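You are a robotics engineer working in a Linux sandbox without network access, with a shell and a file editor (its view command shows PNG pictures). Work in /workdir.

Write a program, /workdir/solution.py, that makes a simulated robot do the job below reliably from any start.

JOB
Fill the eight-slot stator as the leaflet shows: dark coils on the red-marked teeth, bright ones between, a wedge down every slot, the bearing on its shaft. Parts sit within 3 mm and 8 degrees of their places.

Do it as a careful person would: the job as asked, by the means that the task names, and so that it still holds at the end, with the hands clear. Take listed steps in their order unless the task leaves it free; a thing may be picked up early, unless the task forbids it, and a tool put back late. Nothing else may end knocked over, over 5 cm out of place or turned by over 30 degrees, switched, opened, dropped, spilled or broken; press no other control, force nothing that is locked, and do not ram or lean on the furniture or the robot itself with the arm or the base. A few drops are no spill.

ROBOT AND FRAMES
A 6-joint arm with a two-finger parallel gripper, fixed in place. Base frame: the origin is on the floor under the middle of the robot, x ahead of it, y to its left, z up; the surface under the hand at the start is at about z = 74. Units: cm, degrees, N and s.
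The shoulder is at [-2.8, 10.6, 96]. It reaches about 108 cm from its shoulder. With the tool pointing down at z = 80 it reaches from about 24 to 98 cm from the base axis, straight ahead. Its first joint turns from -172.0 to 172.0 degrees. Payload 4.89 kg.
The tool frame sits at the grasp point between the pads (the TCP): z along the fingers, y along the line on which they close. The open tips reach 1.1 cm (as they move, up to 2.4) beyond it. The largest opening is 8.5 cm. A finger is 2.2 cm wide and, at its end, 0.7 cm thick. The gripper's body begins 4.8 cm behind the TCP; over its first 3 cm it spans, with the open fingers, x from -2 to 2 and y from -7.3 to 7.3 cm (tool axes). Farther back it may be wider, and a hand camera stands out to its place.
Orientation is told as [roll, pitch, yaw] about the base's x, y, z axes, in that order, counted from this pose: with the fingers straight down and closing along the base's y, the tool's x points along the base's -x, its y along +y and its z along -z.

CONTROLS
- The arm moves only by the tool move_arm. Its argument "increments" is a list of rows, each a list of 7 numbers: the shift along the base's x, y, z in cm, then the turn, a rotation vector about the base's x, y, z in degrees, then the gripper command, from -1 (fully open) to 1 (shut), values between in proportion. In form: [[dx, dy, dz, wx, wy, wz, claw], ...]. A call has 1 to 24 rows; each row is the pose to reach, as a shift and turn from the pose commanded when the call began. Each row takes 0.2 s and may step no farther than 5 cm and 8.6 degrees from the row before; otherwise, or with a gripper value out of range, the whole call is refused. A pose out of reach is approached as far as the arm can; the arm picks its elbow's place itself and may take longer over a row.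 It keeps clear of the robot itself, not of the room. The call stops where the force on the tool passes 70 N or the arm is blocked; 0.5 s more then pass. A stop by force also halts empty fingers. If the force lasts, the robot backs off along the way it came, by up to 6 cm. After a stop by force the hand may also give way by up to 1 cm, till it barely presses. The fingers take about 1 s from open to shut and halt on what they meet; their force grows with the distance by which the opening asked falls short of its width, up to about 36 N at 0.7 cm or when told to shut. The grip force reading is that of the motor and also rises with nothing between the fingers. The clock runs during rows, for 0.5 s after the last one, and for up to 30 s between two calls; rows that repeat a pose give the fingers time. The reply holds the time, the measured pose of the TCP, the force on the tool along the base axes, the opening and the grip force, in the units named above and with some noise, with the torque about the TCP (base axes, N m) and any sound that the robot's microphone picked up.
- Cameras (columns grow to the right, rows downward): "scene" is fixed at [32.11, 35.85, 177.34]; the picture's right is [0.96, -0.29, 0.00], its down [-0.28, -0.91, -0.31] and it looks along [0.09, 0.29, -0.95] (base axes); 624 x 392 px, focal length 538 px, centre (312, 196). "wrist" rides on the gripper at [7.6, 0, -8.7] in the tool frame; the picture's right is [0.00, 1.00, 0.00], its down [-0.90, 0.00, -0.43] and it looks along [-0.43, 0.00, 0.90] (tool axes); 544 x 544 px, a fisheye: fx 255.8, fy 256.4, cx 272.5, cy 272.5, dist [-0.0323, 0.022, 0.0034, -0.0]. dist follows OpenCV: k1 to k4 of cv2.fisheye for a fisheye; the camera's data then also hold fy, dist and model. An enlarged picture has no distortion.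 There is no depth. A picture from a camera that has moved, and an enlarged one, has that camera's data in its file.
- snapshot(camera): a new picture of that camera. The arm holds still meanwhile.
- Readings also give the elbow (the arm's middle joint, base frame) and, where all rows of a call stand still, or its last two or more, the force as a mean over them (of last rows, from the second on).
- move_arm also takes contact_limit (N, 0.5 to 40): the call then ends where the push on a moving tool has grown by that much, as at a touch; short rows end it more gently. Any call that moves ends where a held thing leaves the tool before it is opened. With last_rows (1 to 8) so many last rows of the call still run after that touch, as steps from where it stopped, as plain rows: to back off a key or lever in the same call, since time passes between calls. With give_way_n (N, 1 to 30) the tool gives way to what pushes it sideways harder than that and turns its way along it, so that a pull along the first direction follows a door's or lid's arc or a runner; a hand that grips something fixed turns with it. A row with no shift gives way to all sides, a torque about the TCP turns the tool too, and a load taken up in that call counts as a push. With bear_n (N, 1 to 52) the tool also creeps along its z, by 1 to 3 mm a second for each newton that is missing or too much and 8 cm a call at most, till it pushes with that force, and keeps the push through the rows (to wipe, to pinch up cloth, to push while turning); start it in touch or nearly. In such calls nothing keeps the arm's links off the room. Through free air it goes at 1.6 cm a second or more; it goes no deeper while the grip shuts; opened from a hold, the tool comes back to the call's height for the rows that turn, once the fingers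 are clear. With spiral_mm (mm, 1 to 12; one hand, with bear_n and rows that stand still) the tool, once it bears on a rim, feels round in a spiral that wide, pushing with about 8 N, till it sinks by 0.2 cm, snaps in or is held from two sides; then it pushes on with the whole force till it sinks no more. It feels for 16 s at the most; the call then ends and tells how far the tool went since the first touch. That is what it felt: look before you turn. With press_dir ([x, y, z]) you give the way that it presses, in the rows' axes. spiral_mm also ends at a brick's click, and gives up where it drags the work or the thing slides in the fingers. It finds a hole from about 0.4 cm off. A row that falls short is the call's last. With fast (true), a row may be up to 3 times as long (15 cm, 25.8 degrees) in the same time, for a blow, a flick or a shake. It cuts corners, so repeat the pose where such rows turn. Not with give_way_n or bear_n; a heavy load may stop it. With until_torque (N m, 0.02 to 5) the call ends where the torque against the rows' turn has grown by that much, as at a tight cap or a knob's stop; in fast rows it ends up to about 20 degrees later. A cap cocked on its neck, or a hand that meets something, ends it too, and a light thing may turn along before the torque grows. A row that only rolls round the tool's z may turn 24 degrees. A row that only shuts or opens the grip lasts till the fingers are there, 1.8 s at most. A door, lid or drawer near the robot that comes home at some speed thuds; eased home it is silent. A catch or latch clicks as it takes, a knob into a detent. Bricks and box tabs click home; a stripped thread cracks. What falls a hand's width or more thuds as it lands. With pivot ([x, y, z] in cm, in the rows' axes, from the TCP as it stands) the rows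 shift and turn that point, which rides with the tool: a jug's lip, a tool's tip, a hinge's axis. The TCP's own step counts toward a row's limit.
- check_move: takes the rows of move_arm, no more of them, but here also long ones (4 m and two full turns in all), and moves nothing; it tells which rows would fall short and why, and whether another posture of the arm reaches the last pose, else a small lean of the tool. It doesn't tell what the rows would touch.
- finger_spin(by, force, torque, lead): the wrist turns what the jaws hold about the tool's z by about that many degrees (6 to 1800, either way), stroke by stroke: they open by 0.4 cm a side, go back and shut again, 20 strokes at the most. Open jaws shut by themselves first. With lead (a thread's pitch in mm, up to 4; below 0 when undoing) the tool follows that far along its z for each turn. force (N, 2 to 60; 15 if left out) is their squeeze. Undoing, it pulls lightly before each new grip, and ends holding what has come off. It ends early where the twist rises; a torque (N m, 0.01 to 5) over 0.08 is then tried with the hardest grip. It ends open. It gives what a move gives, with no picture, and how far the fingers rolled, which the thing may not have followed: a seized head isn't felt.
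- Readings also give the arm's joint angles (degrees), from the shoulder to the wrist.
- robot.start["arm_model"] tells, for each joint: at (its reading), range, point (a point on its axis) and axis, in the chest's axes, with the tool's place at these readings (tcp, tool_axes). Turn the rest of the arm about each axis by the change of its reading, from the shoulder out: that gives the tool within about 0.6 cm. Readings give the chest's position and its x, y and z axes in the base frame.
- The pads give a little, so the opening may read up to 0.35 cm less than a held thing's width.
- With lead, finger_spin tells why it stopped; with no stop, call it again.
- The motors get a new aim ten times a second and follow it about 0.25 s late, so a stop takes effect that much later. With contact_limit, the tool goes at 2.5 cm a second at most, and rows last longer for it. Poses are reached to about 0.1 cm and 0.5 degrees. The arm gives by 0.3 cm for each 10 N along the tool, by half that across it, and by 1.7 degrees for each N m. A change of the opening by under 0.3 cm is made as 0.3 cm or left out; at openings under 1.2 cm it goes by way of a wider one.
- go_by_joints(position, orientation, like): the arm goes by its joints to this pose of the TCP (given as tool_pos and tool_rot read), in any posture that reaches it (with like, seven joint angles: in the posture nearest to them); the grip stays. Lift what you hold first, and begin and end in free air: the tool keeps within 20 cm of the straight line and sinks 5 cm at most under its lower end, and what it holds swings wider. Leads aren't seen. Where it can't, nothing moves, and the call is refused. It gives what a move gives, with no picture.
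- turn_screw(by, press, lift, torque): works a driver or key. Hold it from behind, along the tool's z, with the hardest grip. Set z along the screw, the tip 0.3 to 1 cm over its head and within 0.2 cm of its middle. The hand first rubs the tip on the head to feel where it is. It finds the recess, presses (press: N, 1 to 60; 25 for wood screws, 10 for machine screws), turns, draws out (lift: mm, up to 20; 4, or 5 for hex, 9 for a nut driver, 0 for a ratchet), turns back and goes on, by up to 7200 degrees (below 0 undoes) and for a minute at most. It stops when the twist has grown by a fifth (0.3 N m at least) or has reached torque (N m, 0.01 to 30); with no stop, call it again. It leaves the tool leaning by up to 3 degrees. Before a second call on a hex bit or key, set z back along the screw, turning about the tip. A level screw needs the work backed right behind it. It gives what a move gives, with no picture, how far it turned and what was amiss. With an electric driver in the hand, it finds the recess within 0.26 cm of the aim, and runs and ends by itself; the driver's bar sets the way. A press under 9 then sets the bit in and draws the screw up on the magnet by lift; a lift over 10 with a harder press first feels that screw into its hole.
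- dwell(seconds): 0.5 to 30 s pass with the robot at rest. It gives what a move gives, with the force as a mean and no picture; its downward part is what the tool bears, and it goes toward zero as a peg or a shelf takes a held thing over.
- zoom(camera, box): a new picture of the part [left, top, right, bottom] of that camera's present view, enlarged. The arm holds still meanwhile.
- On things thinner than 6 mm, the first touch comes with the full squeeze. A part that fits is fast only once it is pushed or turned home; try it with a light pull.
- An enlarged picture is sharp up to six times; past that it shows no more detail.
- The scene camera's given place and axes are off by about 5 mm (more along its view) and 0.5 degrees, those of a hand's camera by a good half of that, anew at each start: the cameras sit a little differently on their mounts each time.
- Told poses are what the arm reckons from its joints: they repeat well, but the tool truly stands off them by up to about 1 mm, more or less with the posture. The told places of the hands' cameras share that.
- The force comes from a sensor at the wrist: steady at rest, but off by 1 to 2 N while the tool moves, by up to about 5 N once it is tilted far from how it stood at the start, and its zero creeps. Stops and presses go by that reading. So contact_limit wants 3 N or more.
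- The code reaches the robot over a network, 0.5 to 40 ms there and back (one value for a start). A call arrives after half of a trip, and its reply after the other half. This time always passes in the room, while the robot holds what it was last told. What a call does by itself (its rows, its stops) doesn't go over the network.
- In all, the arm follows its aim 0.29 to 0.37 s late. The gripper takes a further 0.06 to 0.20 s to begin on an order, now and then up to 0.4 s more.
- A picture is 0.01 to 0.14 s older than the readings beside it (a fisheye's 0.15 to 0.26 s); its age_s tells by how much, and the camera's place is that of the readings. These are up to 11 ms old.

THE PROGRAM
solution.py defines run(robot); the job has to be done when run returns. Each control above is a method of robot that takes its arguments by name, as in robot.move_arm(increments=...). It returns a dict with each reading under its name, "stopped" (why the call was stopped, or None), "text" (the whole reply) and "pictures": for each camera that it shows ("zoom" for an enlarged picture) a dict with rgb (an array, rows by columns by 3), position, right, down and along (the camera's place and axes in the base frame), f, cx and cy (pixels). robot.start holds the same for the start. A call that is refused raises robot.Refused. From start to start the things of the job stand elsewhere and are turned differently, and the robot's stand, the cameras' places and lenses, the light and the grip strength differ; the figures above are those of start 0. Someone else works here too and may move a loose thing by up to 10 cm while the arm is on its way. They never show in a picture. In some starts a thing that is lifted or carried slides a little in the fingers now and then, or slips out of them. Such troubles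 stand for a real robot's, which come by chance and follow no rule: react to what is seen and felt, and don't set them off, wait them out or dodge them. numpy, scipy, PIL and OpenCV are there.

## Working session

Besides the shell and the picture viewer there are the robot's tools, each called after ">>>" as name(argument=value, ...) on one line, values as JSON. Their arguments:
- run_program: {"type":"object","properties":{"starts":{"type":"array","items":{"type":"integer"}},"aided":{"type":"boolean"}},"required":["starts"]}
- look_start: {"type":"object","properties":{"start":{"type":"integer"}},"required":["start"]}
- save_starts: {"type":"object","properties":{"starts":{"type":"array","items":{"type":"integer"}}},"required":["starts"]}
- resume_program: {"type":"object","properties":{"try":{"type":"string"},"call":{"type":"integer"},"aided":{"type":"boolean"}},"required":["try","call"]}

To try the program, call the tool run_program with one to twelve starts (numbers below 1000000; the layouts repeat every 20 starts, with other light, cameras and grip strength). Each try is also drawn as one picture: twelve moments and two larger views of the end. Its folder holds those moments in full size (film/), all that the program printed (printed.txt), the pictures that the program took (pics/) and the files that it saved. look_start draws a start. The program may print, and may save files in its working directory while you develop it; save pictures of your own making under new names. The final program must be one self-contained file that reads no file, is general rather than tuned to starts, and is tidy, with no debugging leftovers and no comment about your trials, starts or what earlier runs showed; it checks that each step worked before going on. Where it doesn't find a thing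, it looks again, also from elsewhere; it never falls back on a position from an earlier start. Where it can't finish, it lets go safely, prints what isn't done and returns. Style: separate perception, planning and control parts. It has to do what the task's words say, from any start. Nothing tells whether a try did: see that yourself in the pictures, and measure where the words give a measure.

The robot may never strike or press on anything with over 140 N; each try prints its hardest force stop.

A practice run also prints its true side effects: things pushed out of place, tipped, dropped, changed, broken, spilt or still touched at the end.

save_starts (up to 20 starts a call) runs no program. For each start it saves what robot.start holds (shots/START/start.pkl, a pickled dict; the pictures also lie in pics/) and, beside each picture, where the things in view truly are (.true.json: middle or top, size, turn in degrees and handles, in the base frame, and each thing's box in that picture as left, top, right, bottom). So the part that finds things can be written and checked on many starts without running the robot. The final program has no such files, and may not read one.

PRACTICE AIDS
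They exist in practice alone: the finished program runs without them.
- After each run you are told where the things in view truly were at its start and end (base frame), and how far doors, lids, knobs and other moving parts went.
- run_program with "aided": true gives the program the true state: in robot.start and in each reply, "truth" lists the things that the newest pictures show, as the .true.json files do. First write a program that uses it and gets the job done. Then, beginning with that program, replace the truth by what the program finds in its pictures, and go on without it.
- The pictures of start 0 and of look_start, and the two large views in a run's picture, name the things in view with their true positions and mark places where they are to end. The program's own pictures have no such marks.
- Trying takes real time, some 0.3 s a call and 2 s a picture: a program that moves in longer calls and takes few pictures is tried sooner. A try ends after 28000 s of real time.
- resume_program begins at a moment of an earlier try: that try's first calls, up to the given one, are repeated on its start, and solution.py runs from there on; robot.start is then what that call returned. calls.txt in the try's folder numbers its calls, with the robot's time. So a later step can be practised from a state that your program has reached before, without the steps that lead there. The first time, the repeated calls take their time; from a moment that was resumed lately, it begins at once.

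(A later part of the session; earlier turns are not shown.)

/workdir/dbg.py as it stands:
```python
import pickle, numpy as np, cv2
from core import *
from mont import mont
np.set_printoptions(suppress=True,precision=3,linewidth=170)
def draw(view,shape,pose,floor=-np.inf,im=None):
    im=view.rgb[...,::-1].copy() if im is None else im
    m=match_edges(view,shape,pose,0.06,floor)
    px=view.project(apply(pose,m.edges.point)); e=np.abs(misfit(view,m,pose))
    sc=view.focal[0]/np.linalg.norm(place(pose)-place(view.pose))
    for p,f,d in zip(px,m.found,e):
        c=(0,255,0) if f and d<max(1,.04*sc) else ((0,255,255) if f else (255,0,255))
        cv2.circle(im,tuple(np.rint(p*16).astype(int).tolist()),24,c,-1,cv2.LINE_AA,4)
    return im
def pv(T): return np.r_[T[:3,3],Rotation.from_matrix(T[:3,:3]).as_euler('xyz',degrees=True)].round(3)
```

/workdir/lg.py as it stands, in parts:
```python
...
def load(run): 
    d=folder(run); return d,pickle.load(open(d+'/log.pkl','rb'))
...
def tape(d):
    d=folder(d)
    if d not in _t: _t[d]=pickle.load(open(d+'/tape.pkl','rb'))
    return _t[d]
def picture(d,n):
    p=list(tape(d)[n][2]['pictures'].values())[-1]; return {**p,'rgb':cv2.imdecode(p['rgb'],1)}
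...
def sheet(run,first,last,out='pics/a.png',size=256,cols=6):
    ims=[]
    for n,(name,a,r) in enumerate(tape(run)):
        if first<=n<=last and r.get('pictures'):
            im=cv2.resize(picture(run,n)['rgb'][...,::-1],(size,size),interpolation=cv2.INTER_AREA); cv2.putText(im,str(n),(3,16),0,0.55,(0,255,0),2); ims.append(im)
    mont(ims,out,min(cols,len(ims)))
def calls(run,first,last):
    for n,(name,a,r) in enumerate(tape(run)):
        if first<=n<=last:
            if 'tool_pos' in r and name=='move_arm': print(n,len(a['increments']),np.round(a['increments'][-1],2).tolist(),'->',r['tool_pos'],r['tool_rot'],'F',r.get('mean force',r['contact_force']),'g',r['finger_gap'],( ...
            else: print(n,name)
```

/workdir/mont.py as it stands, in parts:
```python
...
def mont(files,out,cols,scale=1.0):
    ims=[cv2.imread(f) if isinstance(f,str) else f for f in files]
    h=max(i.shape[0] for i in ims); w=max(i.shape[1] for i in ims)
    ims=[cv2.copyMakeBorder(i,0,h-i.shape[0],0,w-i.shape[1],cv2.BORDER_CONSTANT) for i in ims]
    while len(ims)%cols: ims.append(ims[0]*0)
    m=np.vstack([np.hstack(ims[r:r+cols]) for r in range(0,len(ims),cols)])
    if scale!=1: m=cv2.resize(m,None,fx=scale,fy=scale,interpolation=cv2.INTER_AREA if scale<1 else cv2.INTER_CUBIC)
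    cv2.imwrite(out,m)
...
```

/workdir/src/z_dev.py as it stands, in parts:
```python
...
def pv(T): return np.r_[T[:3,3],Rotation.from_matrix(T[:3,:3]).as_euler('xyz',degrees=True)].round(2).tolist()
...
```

View /workdir/pics/a.png

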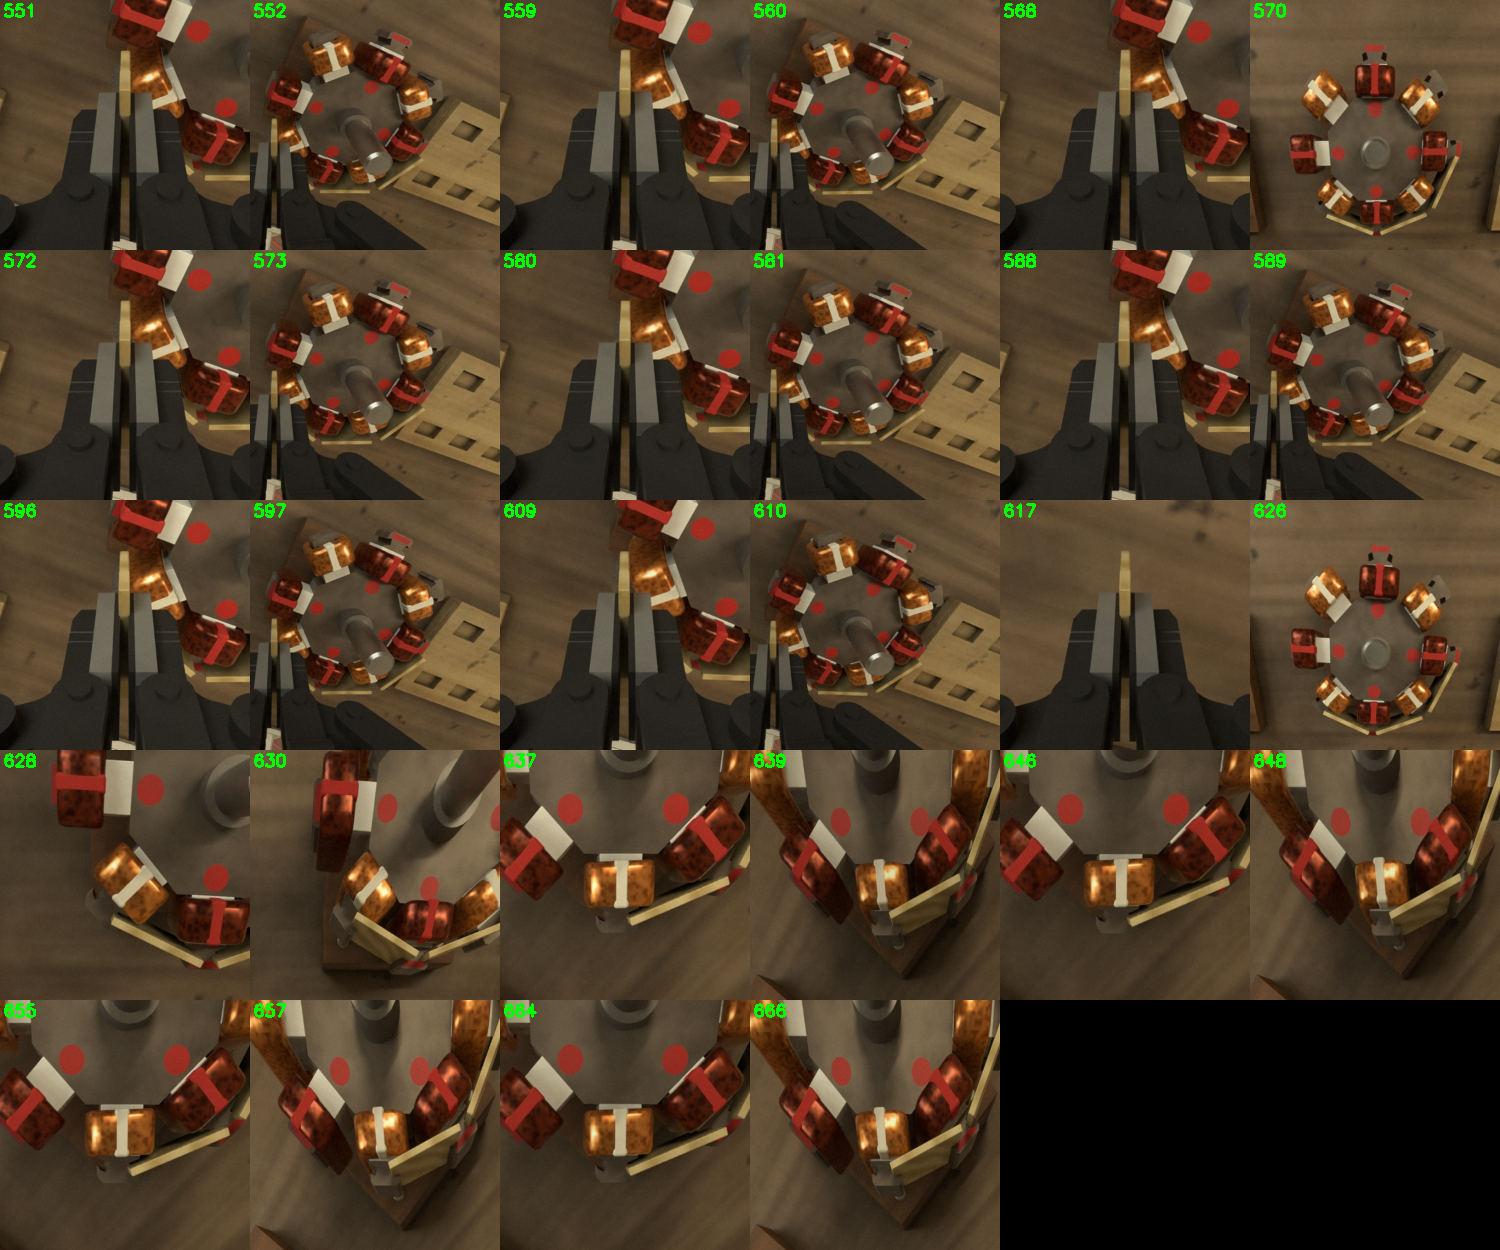

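```bash
cd /workdir; python - <<'E'
from lg import *
sheet('026_start101',402,552,size=250,cols=6)
E
python -c "
from lg import *
calls('026_start101',508,540)" | cut -c1-170
```

```text
508 3 [-0.1, -0.06, -0.92, 0.57, -0.57, 0.61, 1.0] -> [33.85, 72.25, 89.15] [0.0, 1.0, -156.7] F [1.53, -0.01, 0.05] g 0.28  
509 1 [-0.0, -0.05, -0.64, 0.2, 0.04, 0.01, 1.0] -> [33.85, 72.15, 88.53] [-0.7, 1.0, -156.7] F [1.4, -0.2, 0.4] g 0.28  
510 1 [0.0, 0.0, -0.21, 0.0, -0.0, -0.0, 1.0] -> [33.81, 72.15, 88.32] [-0.5, 1.0, -156.7] F [1.8, 0.0, 0.4] g 0.28  
511 1 [-0.0, -0.0, -0.21, 0.0, -0.0, -0.0, 1.0] -> [33.84, 72.15, 88.1] [-0.5, 1.0, -156.7] F [1.6, 0.1, 0.5] g 0.28  
512 1 [0.0, 0.0, -0.21, 0.0, -0.0, -0.0, 1.0] -> [33.81, 72.17, 87.9] [-0.5, 1.0, -156.7] F [1.3, -0.1, 0.3] g 0.28  
513 1 [0.0, 0.0, -0.21, 0.0, -0.0, -0.0, 1.0] -> [33.83, 72.14, 87.72] [-0.5, 1.0, -156.7] F [1.5, -0.2, 0.0] g 0.28  
514 1 [0.0, 0.0, -0.21, 0.0, -0.0, -0.0, 1.0] -> [33.86, 72.15, 87.52] [-0.5, 1.0, -156.7] F [1.2, 0.2, 0.3] g 0.28  
515 1 [-0.0, -0.0, -0.21, 0.0, -0.0, -0.0, 1.0] -> [33.84, 72.14, 87.24] [-0.5, 1.0, -156.7] F [1.6, 0.1, 0.4] g 0.28  
516 1 [0.0, 0.0, -0.21, 0.0, -0.0, -0.0, 1.0] -> [33.85, 72.18, 87.02] [-0.5, 1.0, -156.7] F [1.2, 0.0, 0.3] g 0.28  
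517 1 [-0.0, 0.0, -0.21, 0.0, -0.0, -0.0, 1.0] -> [33.85, 72.16, 86.81] [-0.5, 1.0, -156.7] F [1.3, -0.2, 0.4] g 0.28  
518 1 [0.0, 0.0, -0.21, 0.0, -0.0, -0.0, 1.0] -> [33.85, 72.14, 86.73] [-0.5, 0.9, -156.7] F [1.5, 0.0, 2.7] g 0.28  
519 2 [0.0, 0.0, -0.0, -0.0, 0.0, -0.0, 0.7] -> [33.81, 72.21, 86.74] [-0.5, 0.9, -156.7] F [0.84, 0.92, 2.84] g 1.29  
520 4 [0.0, 0.0, 3.2, -0.0, -0.0, -0.0, 0.7] -> [33.82, 72.17, 89.83] [-0.5, 1.0, -156.7] F [1.8, 0.2, -0.3] g 1.29  
521 3 [0.09, 0.04, 0.03, -0.59, 0.88, -0.35, 1.0] -> [33.95, 72.22, 89.9] [-0.3, -0.1, -156.7] F [1.2, -0.13, 0.06] g 0.0  
522 5 [-0.01, 0.03, -1.4, -0.24, -0.21, -0.35, 1.0] -> [33.95, 72.21, 88.49] [-0.3, 0.0, -157.2] F [1.4, 0.1, 0.3] g 0.0  
523 1 [-0.0, 0.0, -0.21, 0.0, -0.0, -0.0, 1.0] -> [33.94, 72.22, 88.27] [-0.2, -0.1, -157.2] F [1.5, 0.1, 0.1] g 0.0  
524 1 [0.0, 0.0, -0.21, 0.0, -0.0, -0.0, 1.0] -> [33.95, 72.25, 88.07] [-0.2, -0.1, -157.2] F [1.2, 0.1, 0.2] g 0.0  
525 1 [0.0, 0.0, -0.21, 0.0, -0.0, -0.0, 1.0] -> [33.93, 72.21, 87.86] [-0.2, -0.1, -157.2] F [1.5, -0.1, 0.1] g 0.0  
526 1 [-0.0, -0.0, -0.21, 0.0, -0.0, -0.0, 1.0] -> [33.94, 72.2, 87.63] [-0.2, -0.1, -157.2] F [1.6, 0.0, 0.3] g 0.0  
527 1 [0.0, 0.0, -0.21, 0.0, -0.0, -0.0, 1.0] -> [33.95, 72.24, 87.44] [-0.2, -0.1, -157.2] F [1.6, -0.4, 0.5] g 0.0  
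528 1 [-0.0, -0.0, -0.21, 0.0, -0.0, -0.0, 1.0] -> [33.94, 72.19, 87.23] [-0.2, -0.1, -157.2] F [1.5, 0.0, 0.5] g 0.0  
529 1 [0.0, 0.0, -0.21, 0.0, -0.0, -0.0, 1.0] -> [33.95, 72.21, 87.01] [-0.2, -0.1, -157.2] F [1.9, 0.1, 0.5] g 0.0  
530 1 [-0.0, -0.0, -0.11, 0.0, 0.0, -0.0, 1.0] -> [33.94, 72.22, 86.85] [-0.2, -0.1, -157.2] F [1.8, 0.0, 0.2] g 0.0  
531 1 [0.0, 0.0, -0.11, 0.0, 0.0, -0.0, 1.0] -> [33.94, 72.2, 86.78] [-0.2, 0.0, -157.2] F [1.6, 0.0, 1.2] g 0.0  
532 1 [-0.0, -0.0, -0.11, 0.0, 0.0, -0.0, 1.0] -> [33.94, 72.2, 86.77] [-0.3, 0.0, -157.2] F [1.7, 0.2, 3.0] g 0.0  
533 1 [0.0, 0.0, -0.11, -0.0, 0.0, -0.0, 1.0] -> [33.94, 72.2, 86.76] [-0.3, 0.0, -157.2] F [1.5, -0.3, 4.9] g 0.0  
534 1 [-0.0, -0.0, -0.11, -0.0, 0.0, -0.0, 1.0] -> [33.94, 72.2, 86.76] [-0.3, 0.0, -157.2] F [1.1, -0.4, 6.7] g 0.0  
535 5 [-0.0, 0.0, 4.6, 0.0, -0.0, -0.0, 1.0] -> [33.91, 72.24, 91.06] [-0.3, 0.0, -157.2] F [1.5, 0.0, 0.0] g 0.0  
536 4 [-5.18, -2.2, 2.09, 0.0, 0.0, -0.0, -0.41] -> [28.73, 70.09, 93.12] [0.2, 0.1, -157.1] F [1.42, -0.33, -0.04] g 5.98  
537 zoom
538 4 [-6.38, 4.85, 0.03, 0.15, 0.17, 0.05, -0.41] -> [22.31, 74.92, 93.12] [-0.2, 0.0, -157.1] F [1.1, 0.12, 0.43] g 5.98  
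539 zoom
540 21 [17.97, -23.92, -5.87, -0.21, 0.04, -67.64, 0.7] -> [40.37, 50.99, 87.26] [0.1, 0.0, 135.3] F [1.82, 0.21, 0.1] g 1.29  
```

View /workdir/pics/a.png

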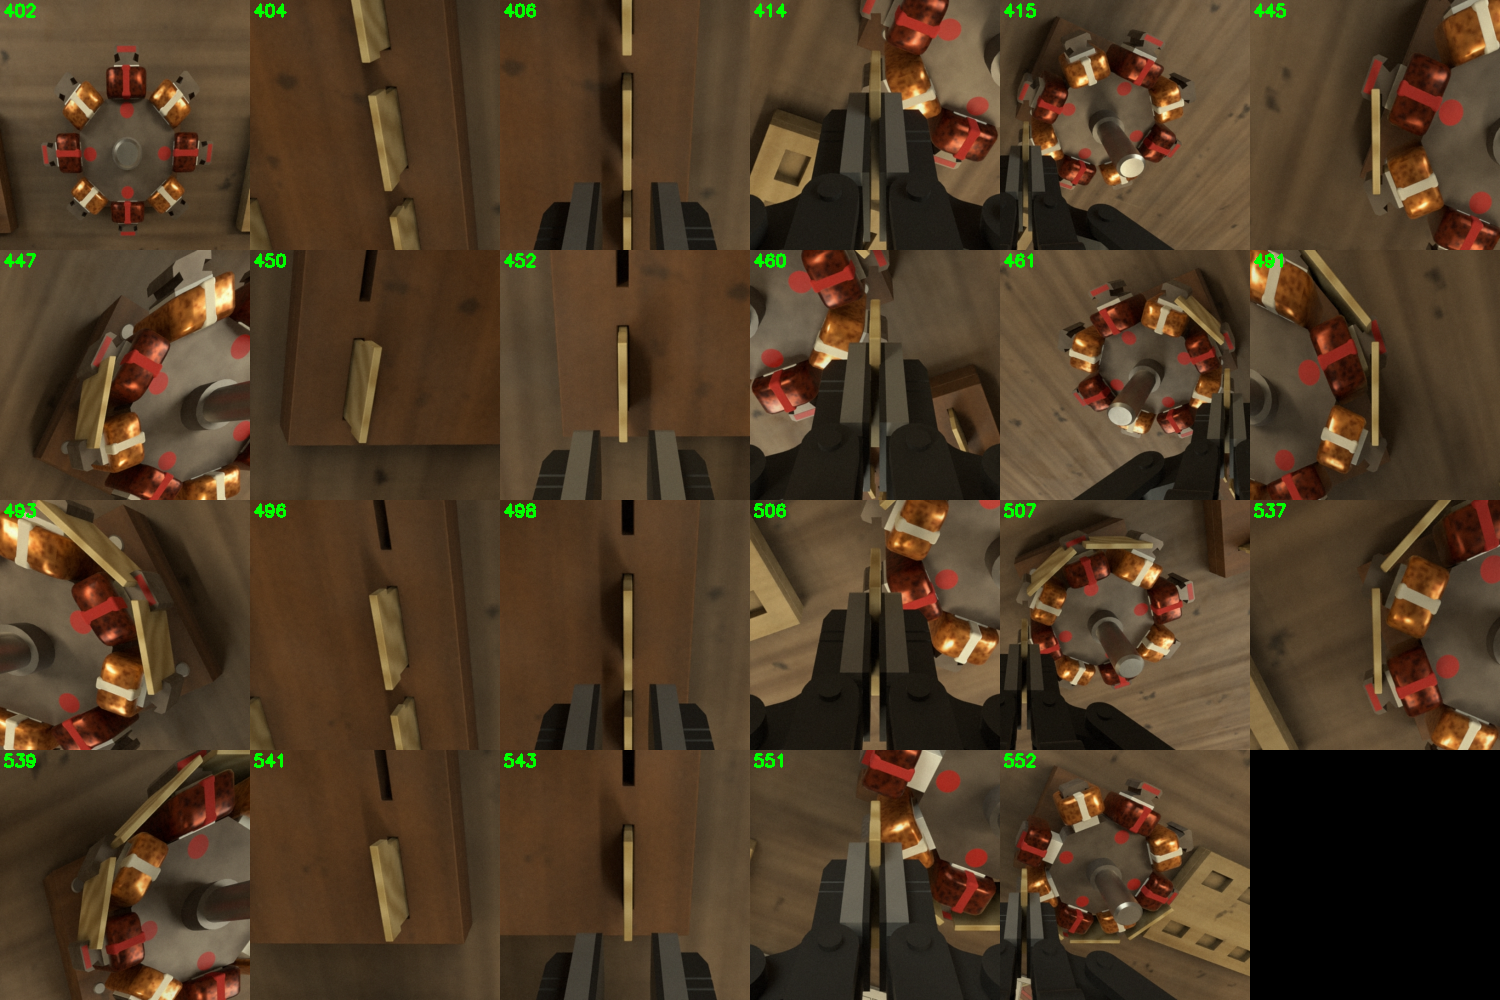

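```bash
cd /workdir; python -c "
from lg import *
calls('026_start101',540,552)
T=tape('026_start101')
for n in range(507,552):
    r=T[n][2]
    if 'text' in r and T[n][0]=='move_arm' and n in (519,520,535,536,538,540,548,549,550): print(n,r['time_s'],r['moment'],r['elbow'])
print(T[540][2]['text'][:900])
" | cut -c1-250; ls runs/026_start101/film | head -20; cat runs/026_start101/calls.txt | sed -n '535,552p' | cut -c1-120
```

```text
540 21 [17.97, -23.92, -5.87, -0.21, 0.04, -67.64, 0.7] -> [40.37, 50.99, 87.26] [0.1, 0.0, 135.3] F [1.82, 0.21, 0.1] g 1.29  
541 zoom
542 4 [5.97, 3.85, -2.51, 0.07, -0.07, -0.04, 0.7] -> [46.28, 54.83, 84.74] [0.1, 0.0, 135.2] F [1.91, 0.4, 0.03] g 1.29  
543 zoom
544 3 [0.06, -0.03, 0.01, 0.19, -0.19, -0.22, 0.7] -> [46.4, 54.78, 84.76] [-0.4, -0.3, 134.8] F [1.23, 0.12, 0.17] g 1.29  
545 9 [-0.05, 0.03, -4.01, -0.37, -0.05, 0.18, 0.7] -> [46.34, 54.83, 80.75] [-0.2, 0.2, 135.1] F [1.3, 0.0, 0.2] g 1.29  
546 7 [0.0, 0.0, -1.5, -0.0, -0.0, -0.0, 0.7] -> [46.35, 54.8, 79.3] [-0.2, 0.2, 135.1] F [1.5, -0.2, 0.4] g 1.29  
547 3 [0.0, 0.0, 0.0, 0.0, 0.0, -0.0, 1.0] -> [46.35, 54.8, 79.29] [-0.2, 0.2, 135.1] F [1.4, -0.23, 0.42] g 0.28  
548 3 [-0.0, -0.0, 1.5, 0.0, -0.0, -0.0, 1.0] -> [46.34, 54.8, 80.8] [-0.2, 0.2, 135.1] F [1.4, 0.1, -0.4] g 0.28  
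549 2 [-0.01, -0.01, 4.0, 0.0, 0.0, -0.0, 1.0] -> [46.25, 54.85, 84.79] [-0.2, 0.2, 135.1] F [1.3, -0.5, -0.3] g 0.28  
550 21 [-5.25, 10.42, 5.3, -0.24, 0.14, -67.02, 1.0] -> [41.09, 65.23, 90.04] [0.0, 0.4, 68.3] F [1.49, 0.1, 0.09] g 0.28  
551 zoom
552 zoom
519 702.1 [0.04, 0.23, 0.0] [20.81, 25.9, 126.31]
520 703.6 [-0.03, 0.24, 0.01] [20.3, 25.11, 127.21]
535 718.5 [0.0, 0.19, 0.0] [20.31, 25.11, 127.22]
536 720.0 [0.04, 0.28, -0.01] [17.5, 22.68, 130.1]
538 721.5 [0.04, 0.22, 0.01] [15.9, 25.91, 128.21]
540 727.7 [0.03, 0.22, 0.01] [18.79, 12.99, 134.39]
548 739.0 [-0.01, 0.18, 0.01] [24.79, 18.11, 129.49]
549 740.0 [0.08, 0.15, 0.01] [23.38, 16.81, 130.99]
550 745.0 [0.04, 0.25, 0.0] [22.1, 21.28, 129.1]
time_s: 727.7
tool_pos: [40.37, 50.99, 87.26]
tool_rot: [0.1, 0.0, 135.3]
contact_force: [1.6, -0.2, 0.7]
mean force: [1.82, 0.21, 0.1]
moment: [0.03, 0.22, 0.01]
finger_gap: 1.29
grasp_force: 0.0
joint angles: [43.4, 25.4, 0.0, 100.4, 125.7, 90.0, -91.8]
elbow: [18.79, 12.99, 134.39]
joints allow a turn about the tool's z of: [260.0, -80.0]
chest position: [0.0, -0.0, 96.0]
chest axes: [[1.0, 0.0, 0.0], [0.0, 1.0, 0.0], [0.0, 0.0, 1.0]]
00_0s.png
01_34s.png
02_85s.png
03_123s.png
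04_170s.png
05_210s.png
06_294s.png
07_368s.png
08_506s.png
09_701s.png
10_777s.png
11_902s.png
535 718.5 s move_arm
536 720.0 s move_arm
537 720.0 s zoom
538 721.5 s move_arm
539 721.5 s zoom
540 727.7 s move_arm
541 727.7 s zoom
542 729.2 s move_arm
543 729.2 s zoom
544 731.5 s move_arm
545 734.0 s move_arm
546 736.0 s move_arm
547 737.7 s move_arm
548 739.0 s move_arm
549 740.0 s move_arm
550 745.0 s move_arm
551 745.0 s zoom
552 748.8 s zoom
```

```bash
cd /workdir; python ev.py 026_start107 560 1111 | grep -v -e holdfit -e press -e stays -e event | cut -c1-200 | awk 'NR<=75'
```

```text
562 felt {'out': 0.01, 'met': True}
567 seating slot 8 [ 0.04 -0.   -0.14  0.11 -0.11  0.36] 0.82
572 examine wedge was [ 56.9  44.2  76.7   0.   -0.  135.3] found [(array([ 56.9,  44.2,  76.8,  -0.2,  -0.1, 135.4]), np.float64(0.99))]
572 plan (array([ 56.9,  44.2,  79.2,   0.2,   0. , -44.6]), 1, 'slot 2', array([37.4, 68.6, 85.2,  0. , -0.1, 24.2]))
576 grip {'ok': True, 'left': 0.0}
579 lost {}
584 search [([59.0, 74.0, 76.0, -7.0, -9.0, -50.0], np.float64(0.63)), ([44.0, 66.0, 85.0, 180.0, -0.0, 114.0], np.float64(0.58)), ([42.0, 69.0, 79.0, 0.0, -0.0, 159.0], np.float64(0.46)), ([40.0, 69.
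588 search [([58.0, 63.0, 78.0, -180.0, -0.0, 48.0], np.float64(0.6)), ([42.0, 64.0, 89.0, 3.0, -83.0, -61.0], np.float64(0.54)), ([41.0, 68.0, 84.0, -180.0, 0.0, 159.0], np.float64(0.52)), ([61.0, 65
592 search [([57.0, 65.0, 78.0, -2.0, -83.0, -139.0], np.float64(0.61)), ([60.0, 67.0, 75.0, -180.0, -0.0, 135.0], np.float64(0.56)), ([59.0, 68.0, 77.0, -180.0, -0.0, 46.0], np.float64(0.5)), ([53.0,
596 search [([20.0, 92.0, 75.0, -180.0, -0.0, 43.0], np.float64(0.59)), ([34.0, 79.0, 75.0, 90.0, -0.0, 136.0], np.float64(0.45)), ([28.0, 84.0, 75.0, 90.0, -0.0, 135.0], np.float64(0.39)), ([23.0, 77
600 search [([38.0, 58.0, 76.0, -180.0, 0.0, 40.0], np.float64(0.44)), ([58.0, 42.0, 76.0, 90.0, 0.0, 50.0], np.float64(0.43)), ([47.0, 52.0, 78.0, -1.0, -23.0, -135.0], np.float64(0.37))]
604 search [([29.0, 72.0, 76.0, 12.0, -83.0, -144.0], np.float64(0.8)), ([33.0, 64.0, 76.0, 180.0, -0.0, 12.0], np.float64(0.52)), ([27.0, 70.0, 78.0, 0.0, 0.0, 45.0], np.float64(0.52)), ([17.0, 82.0,
608 examine wedge was [  28.9   71.7   76.    11.5  -83.2 -143.9] found [(array([27.6, 72.4, 75.6, 90. ,  0. , 45.3]), np.float64(0.42))]
612 search [([32.0, 61.0, 86.0, -8.0, -83.0, 20.0], np.float64(0.45)), ([37.0, 56.0, 84.0, -180.0, -0.0, 47.0], np.float64(0.42)), ([34.0, 59.0, 84.0, 180.0, -0.0, 27.0], np.float64(0.38))]
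616 search [([45.0, 66.0, 85.0, -1.0, -26.0, -38.0], np.float64(0.54)), ([43.0, 67.0, 85.0, -0.0, -0.0, 114.0], np.float64(0.43)), ([34.0, 67.0, 85.0, 180.0, -0.0, 100.0], np.float64(0.37))]
620 search []
624 search [([47.0, 65.0, 86.0, -180.0, -0.0, 18.0], np.float64(0.5)), ([45.0, 70.0, 86.0, 180.0, -0.0, -1.0], np.float64(0.36))]
629 examine wedge was [ 58.9  74.4  75.7  -6.7  -8.6 -49.5] found [(array([ 58.8,  74.2,  75.3,  39.5,   0.3, 135.5]), np.float64(0.95))]
634 examine wedge was [ 58.8  74.2  75.3  39.5   0.3 135.5] found [(array([ 58.8,  74.2,  75.2,  39.8,  -0. , 135.7]), np.float64(0.95))]
634 plan None
639 examine wedge was [ 60.5  40.7  76.7  -0.1  -0.  135.3] found [(array([ 60.4,  40.7,  76.8,  -0.2,   0. , 135.3]), np.float64(1.0))]
639 plan (array([ 60.4,  40.7,  79.3,   0.2,   0. , -44.7]), 1, 'slot 2', array([37.4, 68.6, 85.2,  0. ,  0. , 24.2]))
643 grip {'ok': True, 'left': 0.0}
647 held [-0.15  0.01 -0.03  0.1   1.16 -0.19] False
659 enter {'out': 1.4, 'ok': True}
675 felt {'out': 0.02, 'met': True}
680 seating slot 2 [-0.06  0.03 -0.15 -1.09  0.23  0.26] 0.94
684 examine wedge was [ 58.3  52.7  76.7  -0.   -0.  135.1] found [(array([ 58.3,  52.7,  76.7,  -0.1,  -0.3, 135.3]), np.float64(1.0))]
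684 plan (array([ 58.3,  52.7,  79.2,   0.1,   0. , -44.7]), 1, 'slot 7', array([  44.7,   61.8,   85.2,   -0. ,   -0.3, -110.7]))
689 grip {'ok': True, 'left': 0.0}
693 held [-0.02  0.02  0.03  0.01 -0.11 -0.17] True
705 enter {'out': 1.5, 'ok': True}
722 felt {'out': 0.05, 'met': True}
727 seating slot 7 [-0.09 -0.02 -0.1  -2.81  0.81  0.25] 0.99
731 examine wedge was [ 61.9  49.2  76.6  -0.   -0.  135.3] found [(array([ 61.9,  49.2,  76.8,  -0.3,  -0.1, 135.4]), np.float64(1.0))]
731 plan (array([ 61.9,  49.2,  79.3,   0.3,   0. , -44.6]), 1, 'slot 4', array([ 34.7,  61.4,  85.2,  -0. ,  -0.1, -65.8]))
735 grip {'ok': True, 'left': 0.0}
739 held [-0.05  0.01 -0.03 -0.23  0.87  0.08] False
751 enter {'out': 1.41, 'ok': True}
767 felt {'out': 0.05, 'met': True}
772 seating slot 4 [-0.02 -0.06 -0.03 -1.95  0.56  0.8 ] 0.95
777 examine wedge was [ 54.9  56.3  76.6  -0.1  -0.  135.5] found [(array([ 54.8,  56.2,  76.6,   0. ,  -0.4, 135.4]), np.float64(1.0))]
777 plan (array([ 54.8,  56.2,  79.1,   0. ,   0. , 135.4]), 1, 'slot 5', array([ 37.6,  58.6,  85.2,   0. ,   0.4, 159.1]))
781 grip {'ok': True, 'left': 0.0}
783 lost {}
788 search [([55.0, 56.0, 77.0, -9.0, -26.0, -40.0], np.float64(0.97)), ([56.0, 66.0, 77.0, 0.0, -0.0, 44.0], np.float64(0.63)), ([60.0, 62.0, 78.0, -6.0, -83.0, -130.0], np.float64(0.6)), ([52.0, 57.
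792 examine wedge was [ 55.   56.3  77.   -8.7 -26.4 -40.4] found [(array([ 55. ,  56.2,  77.3,  -7. , -25.7, -41.3]), np.float64(0.89))]
796 examine wedge was [ 55.   56.2  77.3  -7.  -25.7 -41.3] found [(array([ 55. ,  56.2,  77.1,   8.8,  27.3, 139.5]), np.float64(0.98))]
796 plan (array([ 55. ,  56.9,  80.5,   8.1,  15.8, 137.7]), 1, None, array([ 31.2,  47.7,  78.8,   0. , -11.6,  62.2]))
800 grip {'ok': True, 'left': 0.0}
804 held [ 0.03 -0.01 -0.   -0.   -0.67  0.01] False
807 down {}
815 examine wedge was [  31.7   48.7   75.6    0.     0.  -117.8] found [(array([32.9, 47.7, 74. , 89.7,  0.1, 62.2]), np.float64(0.89))]
815 plan (array([ 34.7,  46.7,  76.3,  -0.1,  46. , -27.8]), 0, None, array([ 29.7,  49.7,  77.6,  -0. , -43.7, -27.8]))
821 grip {'ok': True, 'left': -0.02}
825 held [ 0.   -0.05 -0.11  1.16  0.37 -0.11] False
827 down {}
833 examine wedge was [  31.7   48.7   75.6    0.     0.  -117.8] found [(array([33. , 47.9, 74.1, 89.8, -0. , 62.6]), np.float64(0.9))]
833 plan (array([ 34.8,  47. ,  76.4,   0. ,  46. , -27.4]), 0, None, array([ 29.7,  49.7,  77.6,  -0. , -43.8, -27.8]))
838 grip {'ok': True, 'left': -0.1}
842 held [ 0.   -0.05 -0.01  0.95  0.53  0.2 ] False
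844 down {}
850 examine wedge was [  31.7   48.7   75.6    0.     0.  -117.8] found [(array([31.7, 48.6, 75.6,  0.7,  0.1, 62.3]), np.float64(1.0))]
850 plan (array([31.7, 48.5, 78. ,  0.7, -0. , 62.3]), 1, 'slot 5', array([ 37.7,  58.6,  85.2,  -0. ,  -0.1, -20.9]))
854 grip {'ok': True, 'left': 0.0}
858 held [ 0.02 -0.02 -0.05 -0.07 -1.52 -0.08] False
870 enter {'out': 1.42, 'ok': True}
886 felt {'out': 0.03, 'met': True}
891 seating slot 5 [-0.   -0.08 -0.12 -3.07  1.27  0.82] 0.95
895 examine wedge was [ 65.4  45.6  76.7  -0.1  -0.1 135.6] found [(array([ 65.4,  45.6,  76.7,  -0.2,  -0. , 135.3]), np.float64(1.0))]
895 plan (array([ 65.4,  45.6,  79.2,   0.2,   0. , -44.7]), 1, 'slot 3', array([34.5, 65.6, 85.2, -0. , -0. , 69.2]))
899 grip {'ok': True, 'left': 0.0}
902 lost {}
907 search [([45.0, 49.0, 74.0, 90.0, 0.0, 175.0], np.float64(1.0)), ([34.0, 61.0, 84.0, 8.0, -83.0, -66.0], np.float64(0.49))]
911 examine wedge was [ 45.3  48.7  74.   90.    0.  175.1] found [(array([ 45.3,  48.5,  74.1,  90.5,   0. , 175.2]), np.float64(0.86))]
```

```bash
cd /workdir; python ev.py 026_start107 1000 1111 | grep -v -e holdfit -e press -e stays -e event | cut -c1-170 | tail -22; python - <<'E'
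from lg import *
d,L=load('026_start107')
s=[e for e in L if e['tag']=='survey'][-1]; print(pv(s['leaflet'][0]),s['leaflet'][1])
ims=[cv2.resize(picture(d,n)['rgb'][...,::-1],(500,500)) for n in (582,627,629)]
mont(ims,'pics/a.png',3)
E
```

```text
1089 drag None
1093 examine wedge was [ 58.8  74.2  75.2  39.6  -0.1 135.7] found [(array([ 58.8,  74.2,  75.2,  39.9,   0. , 135.7]), np.float64(0.93))]
1093 plan None
1093 room {'neighbour': 0}
1093 drag None
1097 examine wedge was [ 58.8  74.2  75.2  39.9   0.  135.7] found [(array([ 58.9,  74.3,  75.1,  38.9,  -0.5, 135.9]), np.float64(0.94))]
1097 plan None
1097 room {'neighbour': None}
1097 drag None
1101 examine wedge was [ 58.9  74.3  75.1  38.9  -0.5 135.9] found [(array([ 58.9,  74.3,  75.2,  39.1,  -0.2, 135.7]), np.float64(0.94))]
1101 plan None
1101 room {'neighbour': 0}
1101 drag None
1105 examine wedge was [ 58.9  74.3  75.2  39.1  -0.2 135.7] found [(array([ 58.9,  74.3,  75.2,  39. ,  -0.3, 135.8]), np.float64(0.93))]
1105 plan None
1105 room {'neighbour': None}
1105 drag None
1109 examine wedge was [ 58.9  74.3  75.2  39.   -0.3 135.8] found [(array([ 58.9,  74.3,  75.1,  39.3,  -0.5, 135.9]), np.float64(0.93))]
1109 plan None
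1109 room {'neighbour': 0}
1109 drag None
1111 end {}
[53.743 79.583 73.958  0.     0.    46.   ] 25.70915079074026Traceback (most recent call last):
  File "<stdin>", line 4, in <module>
  File "/workdir/lg.py", line 12, in picture
    p=list(tape(d)[n][2]['pictures'].values())[-1]; return {**p,'rgb':cv2.imdecode(p['rgb'],1)}
      ~~~~~~~~~~~~~~~~~~~~~~~~~~~~~~~~~~~~~~~~^^^^
IndexError: list index out of range
```

View /workdir/pics/a.png

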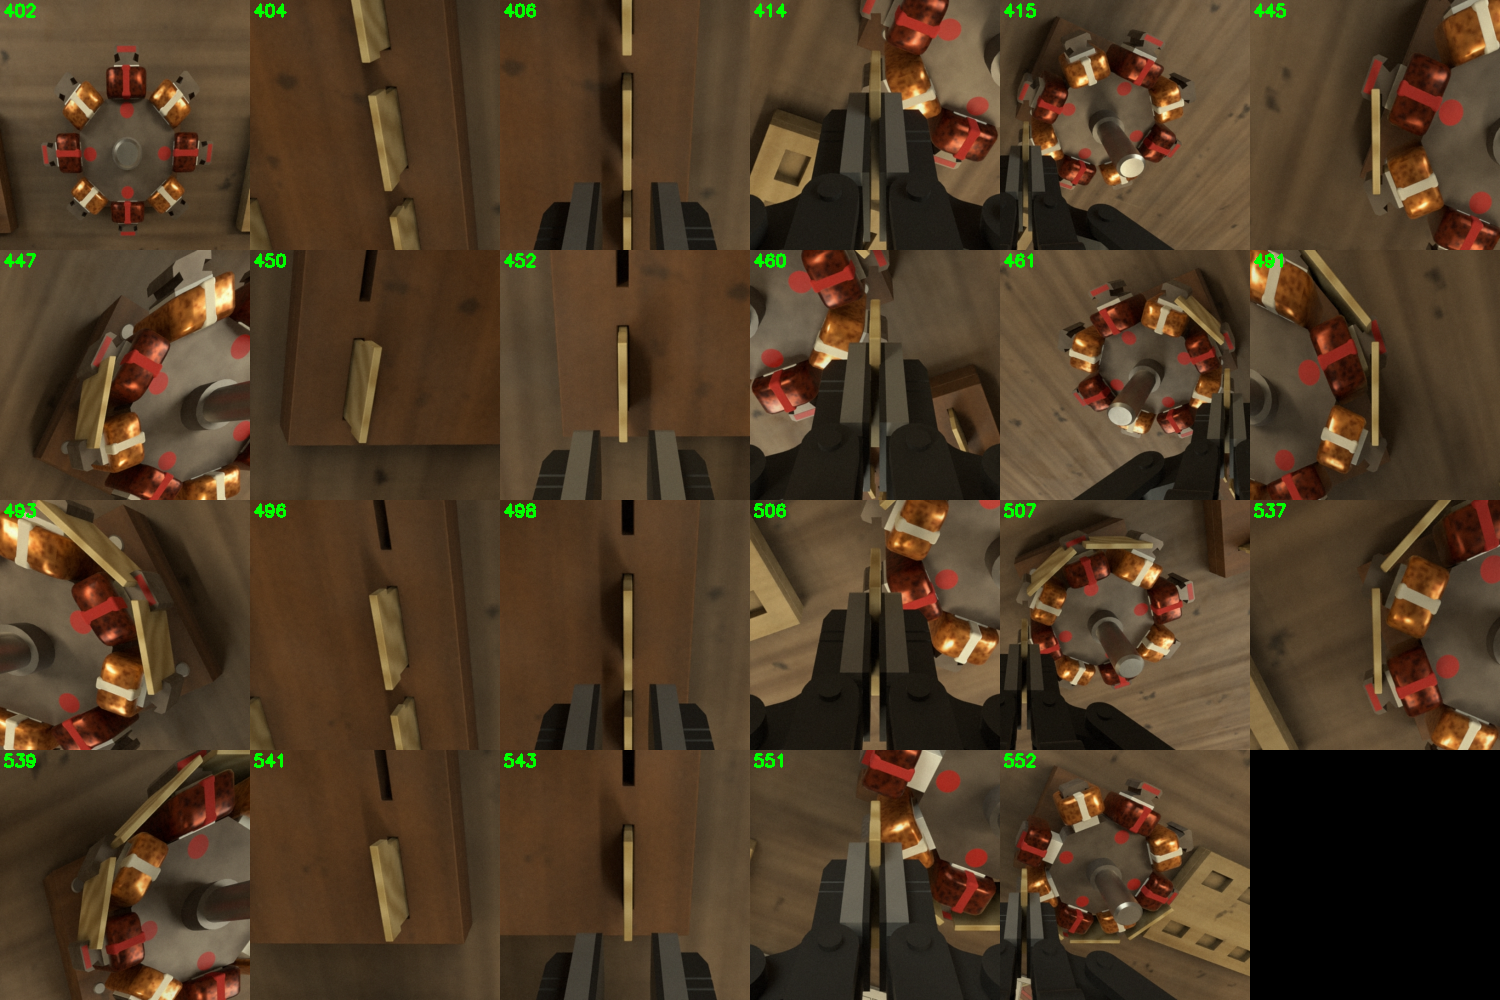

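```bash
cd /workdir; python - <<'E'
from lg import *
d,L=load('026_start107')
n=[n for n,(a,b,r) in enumerate(tape(d)) if r.get('pictures') and 580<=n<=634]; print(n)
ims=[cv2.resize(picture(d,k)['rgb'][...,::-1],(500,500)) for k in (n[1],n[-4],n[-3])]
mont(ims,'pics/a.png',3)
calls('026_start107',577,582)
E
```

```text
[582, 584, 586, 588, 590, 592, 594, 596, 598, 600, 602, 604, 606, 608, 610, 612, 614, 616, 618, 620, 622, 624, 626, 629, 632, 634]
577 3 [0.0, -0.0, 1.5, -0.0, 0.0, -0.0, 1.0] -> [56.9, 44.2, 80.81] [0.5, -0.3, -44.5] F [0.2, 0.1, -0.4] g 0.27  
578 2 [-0.01, -0.01, 4.0, 0.0, 0.0, -0.0, 1.0] -> [56.89, 44.18, 84.81] [0.4, -0.2, -44.5] F [-0.1, 0.0, -0.5] g 0.27  
579 22 [-19.49, 24.37, 5.3, -0.21, -0.04, 68.87, 1.0] -> [41.05, 74.74, 90.1] [0.2, -0.1, 10.7] F [0.3, -0.3, -0.2] g 0.0 stopped in row 16: the held thing left the tool; the command 
580 3 [0.0, 0.0, 4.0, -0.0, 0.0, -0.0, 1.0] -> [41.03, 74.73, 94.1] [0.2, -0.1, 10.7] F [0.0, 0.4, -0.6] g 0.0  
581 7 [-2.81, -2.84, 9.86, -0.23, -0.01, 34.62, -1.0] -> [38.27, 71.88, 103.99] [0.2, 0.0, 45.2] F [-0.18, -0.03, -0.53] g 8.52  
582 zoom
```

View /workdir/pics/a.png

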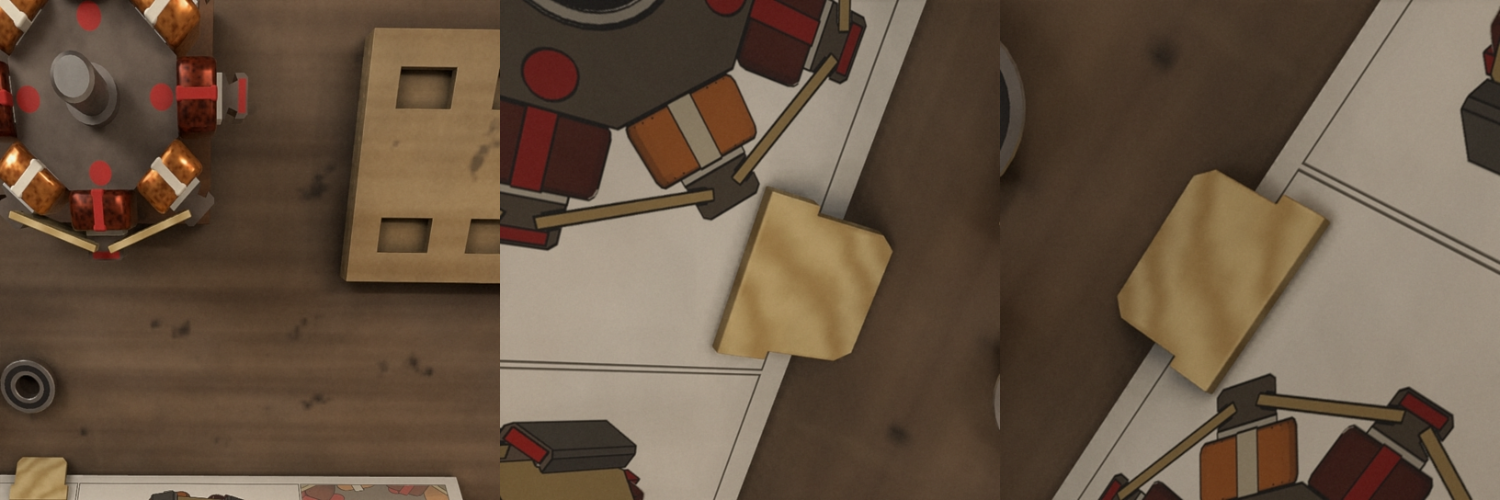

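```bash
cd /workdir; cat t20.py; echo ------; cat t23.py | head -40
```

```text
from t16 import *
import time,sys
rng=np.random.default_rng(int(sys.argv[1])); res=collections.defaultdict(list); T=[]
def cloud(part):
    g=np.array(list(itertools.product(np.linspace(-1,1,5),repeat=3)))*part.kind.half
    if part.kind is BEARING: g=g[np.hypot(g[:,0],g[:,1])<1.8]
    return apply(part.pose,g)
for run in sys.argv[2:]:
    P,parts,L=world(run); room=P.room; seats=seats_of(room.stator)
    for kind in (DARK_COIL,WEDGE,BEARING):
        room.seated=[s for s in seats if s.kind in COILS][:4 if kind is DARK_COIL else 8]
        for zone in ('wall','foot'):
            for rep in range(6 if kind is WEDGE else 3):
                    st=kind.rests[0 if kind is BEARING else rng.choice([0,1,2,3]) if kind is WEDGE and zone in('free','wall') else 2 if kind is WEDGE else rng.choice([0,1,1,2])]
                    att=frame(yaw=rng.uniform(0,360))@attitude_of(st); h=half_height(kind,att)
                    others=[p for p in parts if (kind is DARK_COIL or p.kind in (WEDGE,BEARING)[kind is BEARING:]) and not (kind is BEARING and p.kind is BEARING)]
                    r=rng.uniform(*{'free':(8,13),'wall':(5.2,7.5),'foot':(3.5,6),'top':(2.5,5.5)}[zone]); a=rng.uniform(0,6.283)
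                    xy=room.middle[:2]+r*np.array([np.cos(a),np.sin(a)]); z=room.table+{'free':0,'wall':0,'foot':2.5,'top':9.3+rng.choice([0,1.1])}[zone]
                    part=Part(kind,frame(*xy,z+h)@att,1); c=cloud(part); loc=apply(inverse(room.stator),c)
                    if any(distance_to(Box(p.pose,p.kind.half,0),c)<0.01 for p in others+room.seated) or any(distance_to(b,c)==0 for b in room.trays): continue
                    if zone in('free','wall') and (np.abs(loc[:,:2]).max(1)<5.02).any(): continue
                    if zone=='foot' and ((np.hypot(*loc[:,:2].T)<2.6).any() or np.abs(loc[:,:2].mean(0)).max()>5 or 2*h>3.4): continue
                    if zone=='top' and (np.hypot(*loc[:,:2].T)<0.9).any(): continue
                    break
                else: continue
                room.parts=others; t=time.time()
                ss=[s for s in seats if s.kind is kind][-2:]
                plan=P.next_move(part,ss); how='-' 
                if plan: how='S' if plan.seat.name else str(np.argmax([np.abs(unit(np.array(s.up,float))@plan.seat.pose[2,:3]+1) for s in kind.rests]))
                elif P.hindrance(part): how='h'
                elif P.drag(part): how='d'
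                res[kind.name,zone].append((str([s is st for s in kind.rests].index(True))+'>')+how); T.append(time.time()-t)
                if how=='-': print(run[-7:],kind.name,zone,pv(inverse(room.bench)@part.pose).round(1),f'{time.time()-t:.0f}s',flush=True)
for k,v in res.items(): print(k,' '.join(v))
print(np.percentile(T,[50,90,100]))
------
from lg import *
def bench(run):
    d,L=load(run); S=[e for e in L if e['tag']=='stator'][-1]['pose']; arm=Arm(tape(run)[0][2]); o=arm.bearing_of(S)
    return inverse(frame(*(place(S)-STATOR_HEIGHT*UP),yaw=o+(heading(S[:,0])-o+45)%90-45))
def loose(run,call,name='wedge'):
    B=bench(run); out=[]
    for x in tape(run)[call][2].get('truth') or []:
        if name in x['name']:
            p=apply(B,x['centre']); out.append((x['name'],p.round(1).tolist(),np.round(x['size'],1).tolist()))
    return out
if __name__=='__main__':
    for run,c in (('021_start9',555),('021_start9',557),('021_start16',764),('021_start16',772),('021_start16',774)):
        while not tape(run)[c][2].get('pictures'): c+=1
        print(run,c,[(n[-1],p,s) for n,p,s in loose(run,c) if abs(p[2]-2.8)>0.1])
    print(tape('021_start9')[555][2]['truth'][0] if tape('021_start9')[555][2].get('truth') else None)
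```

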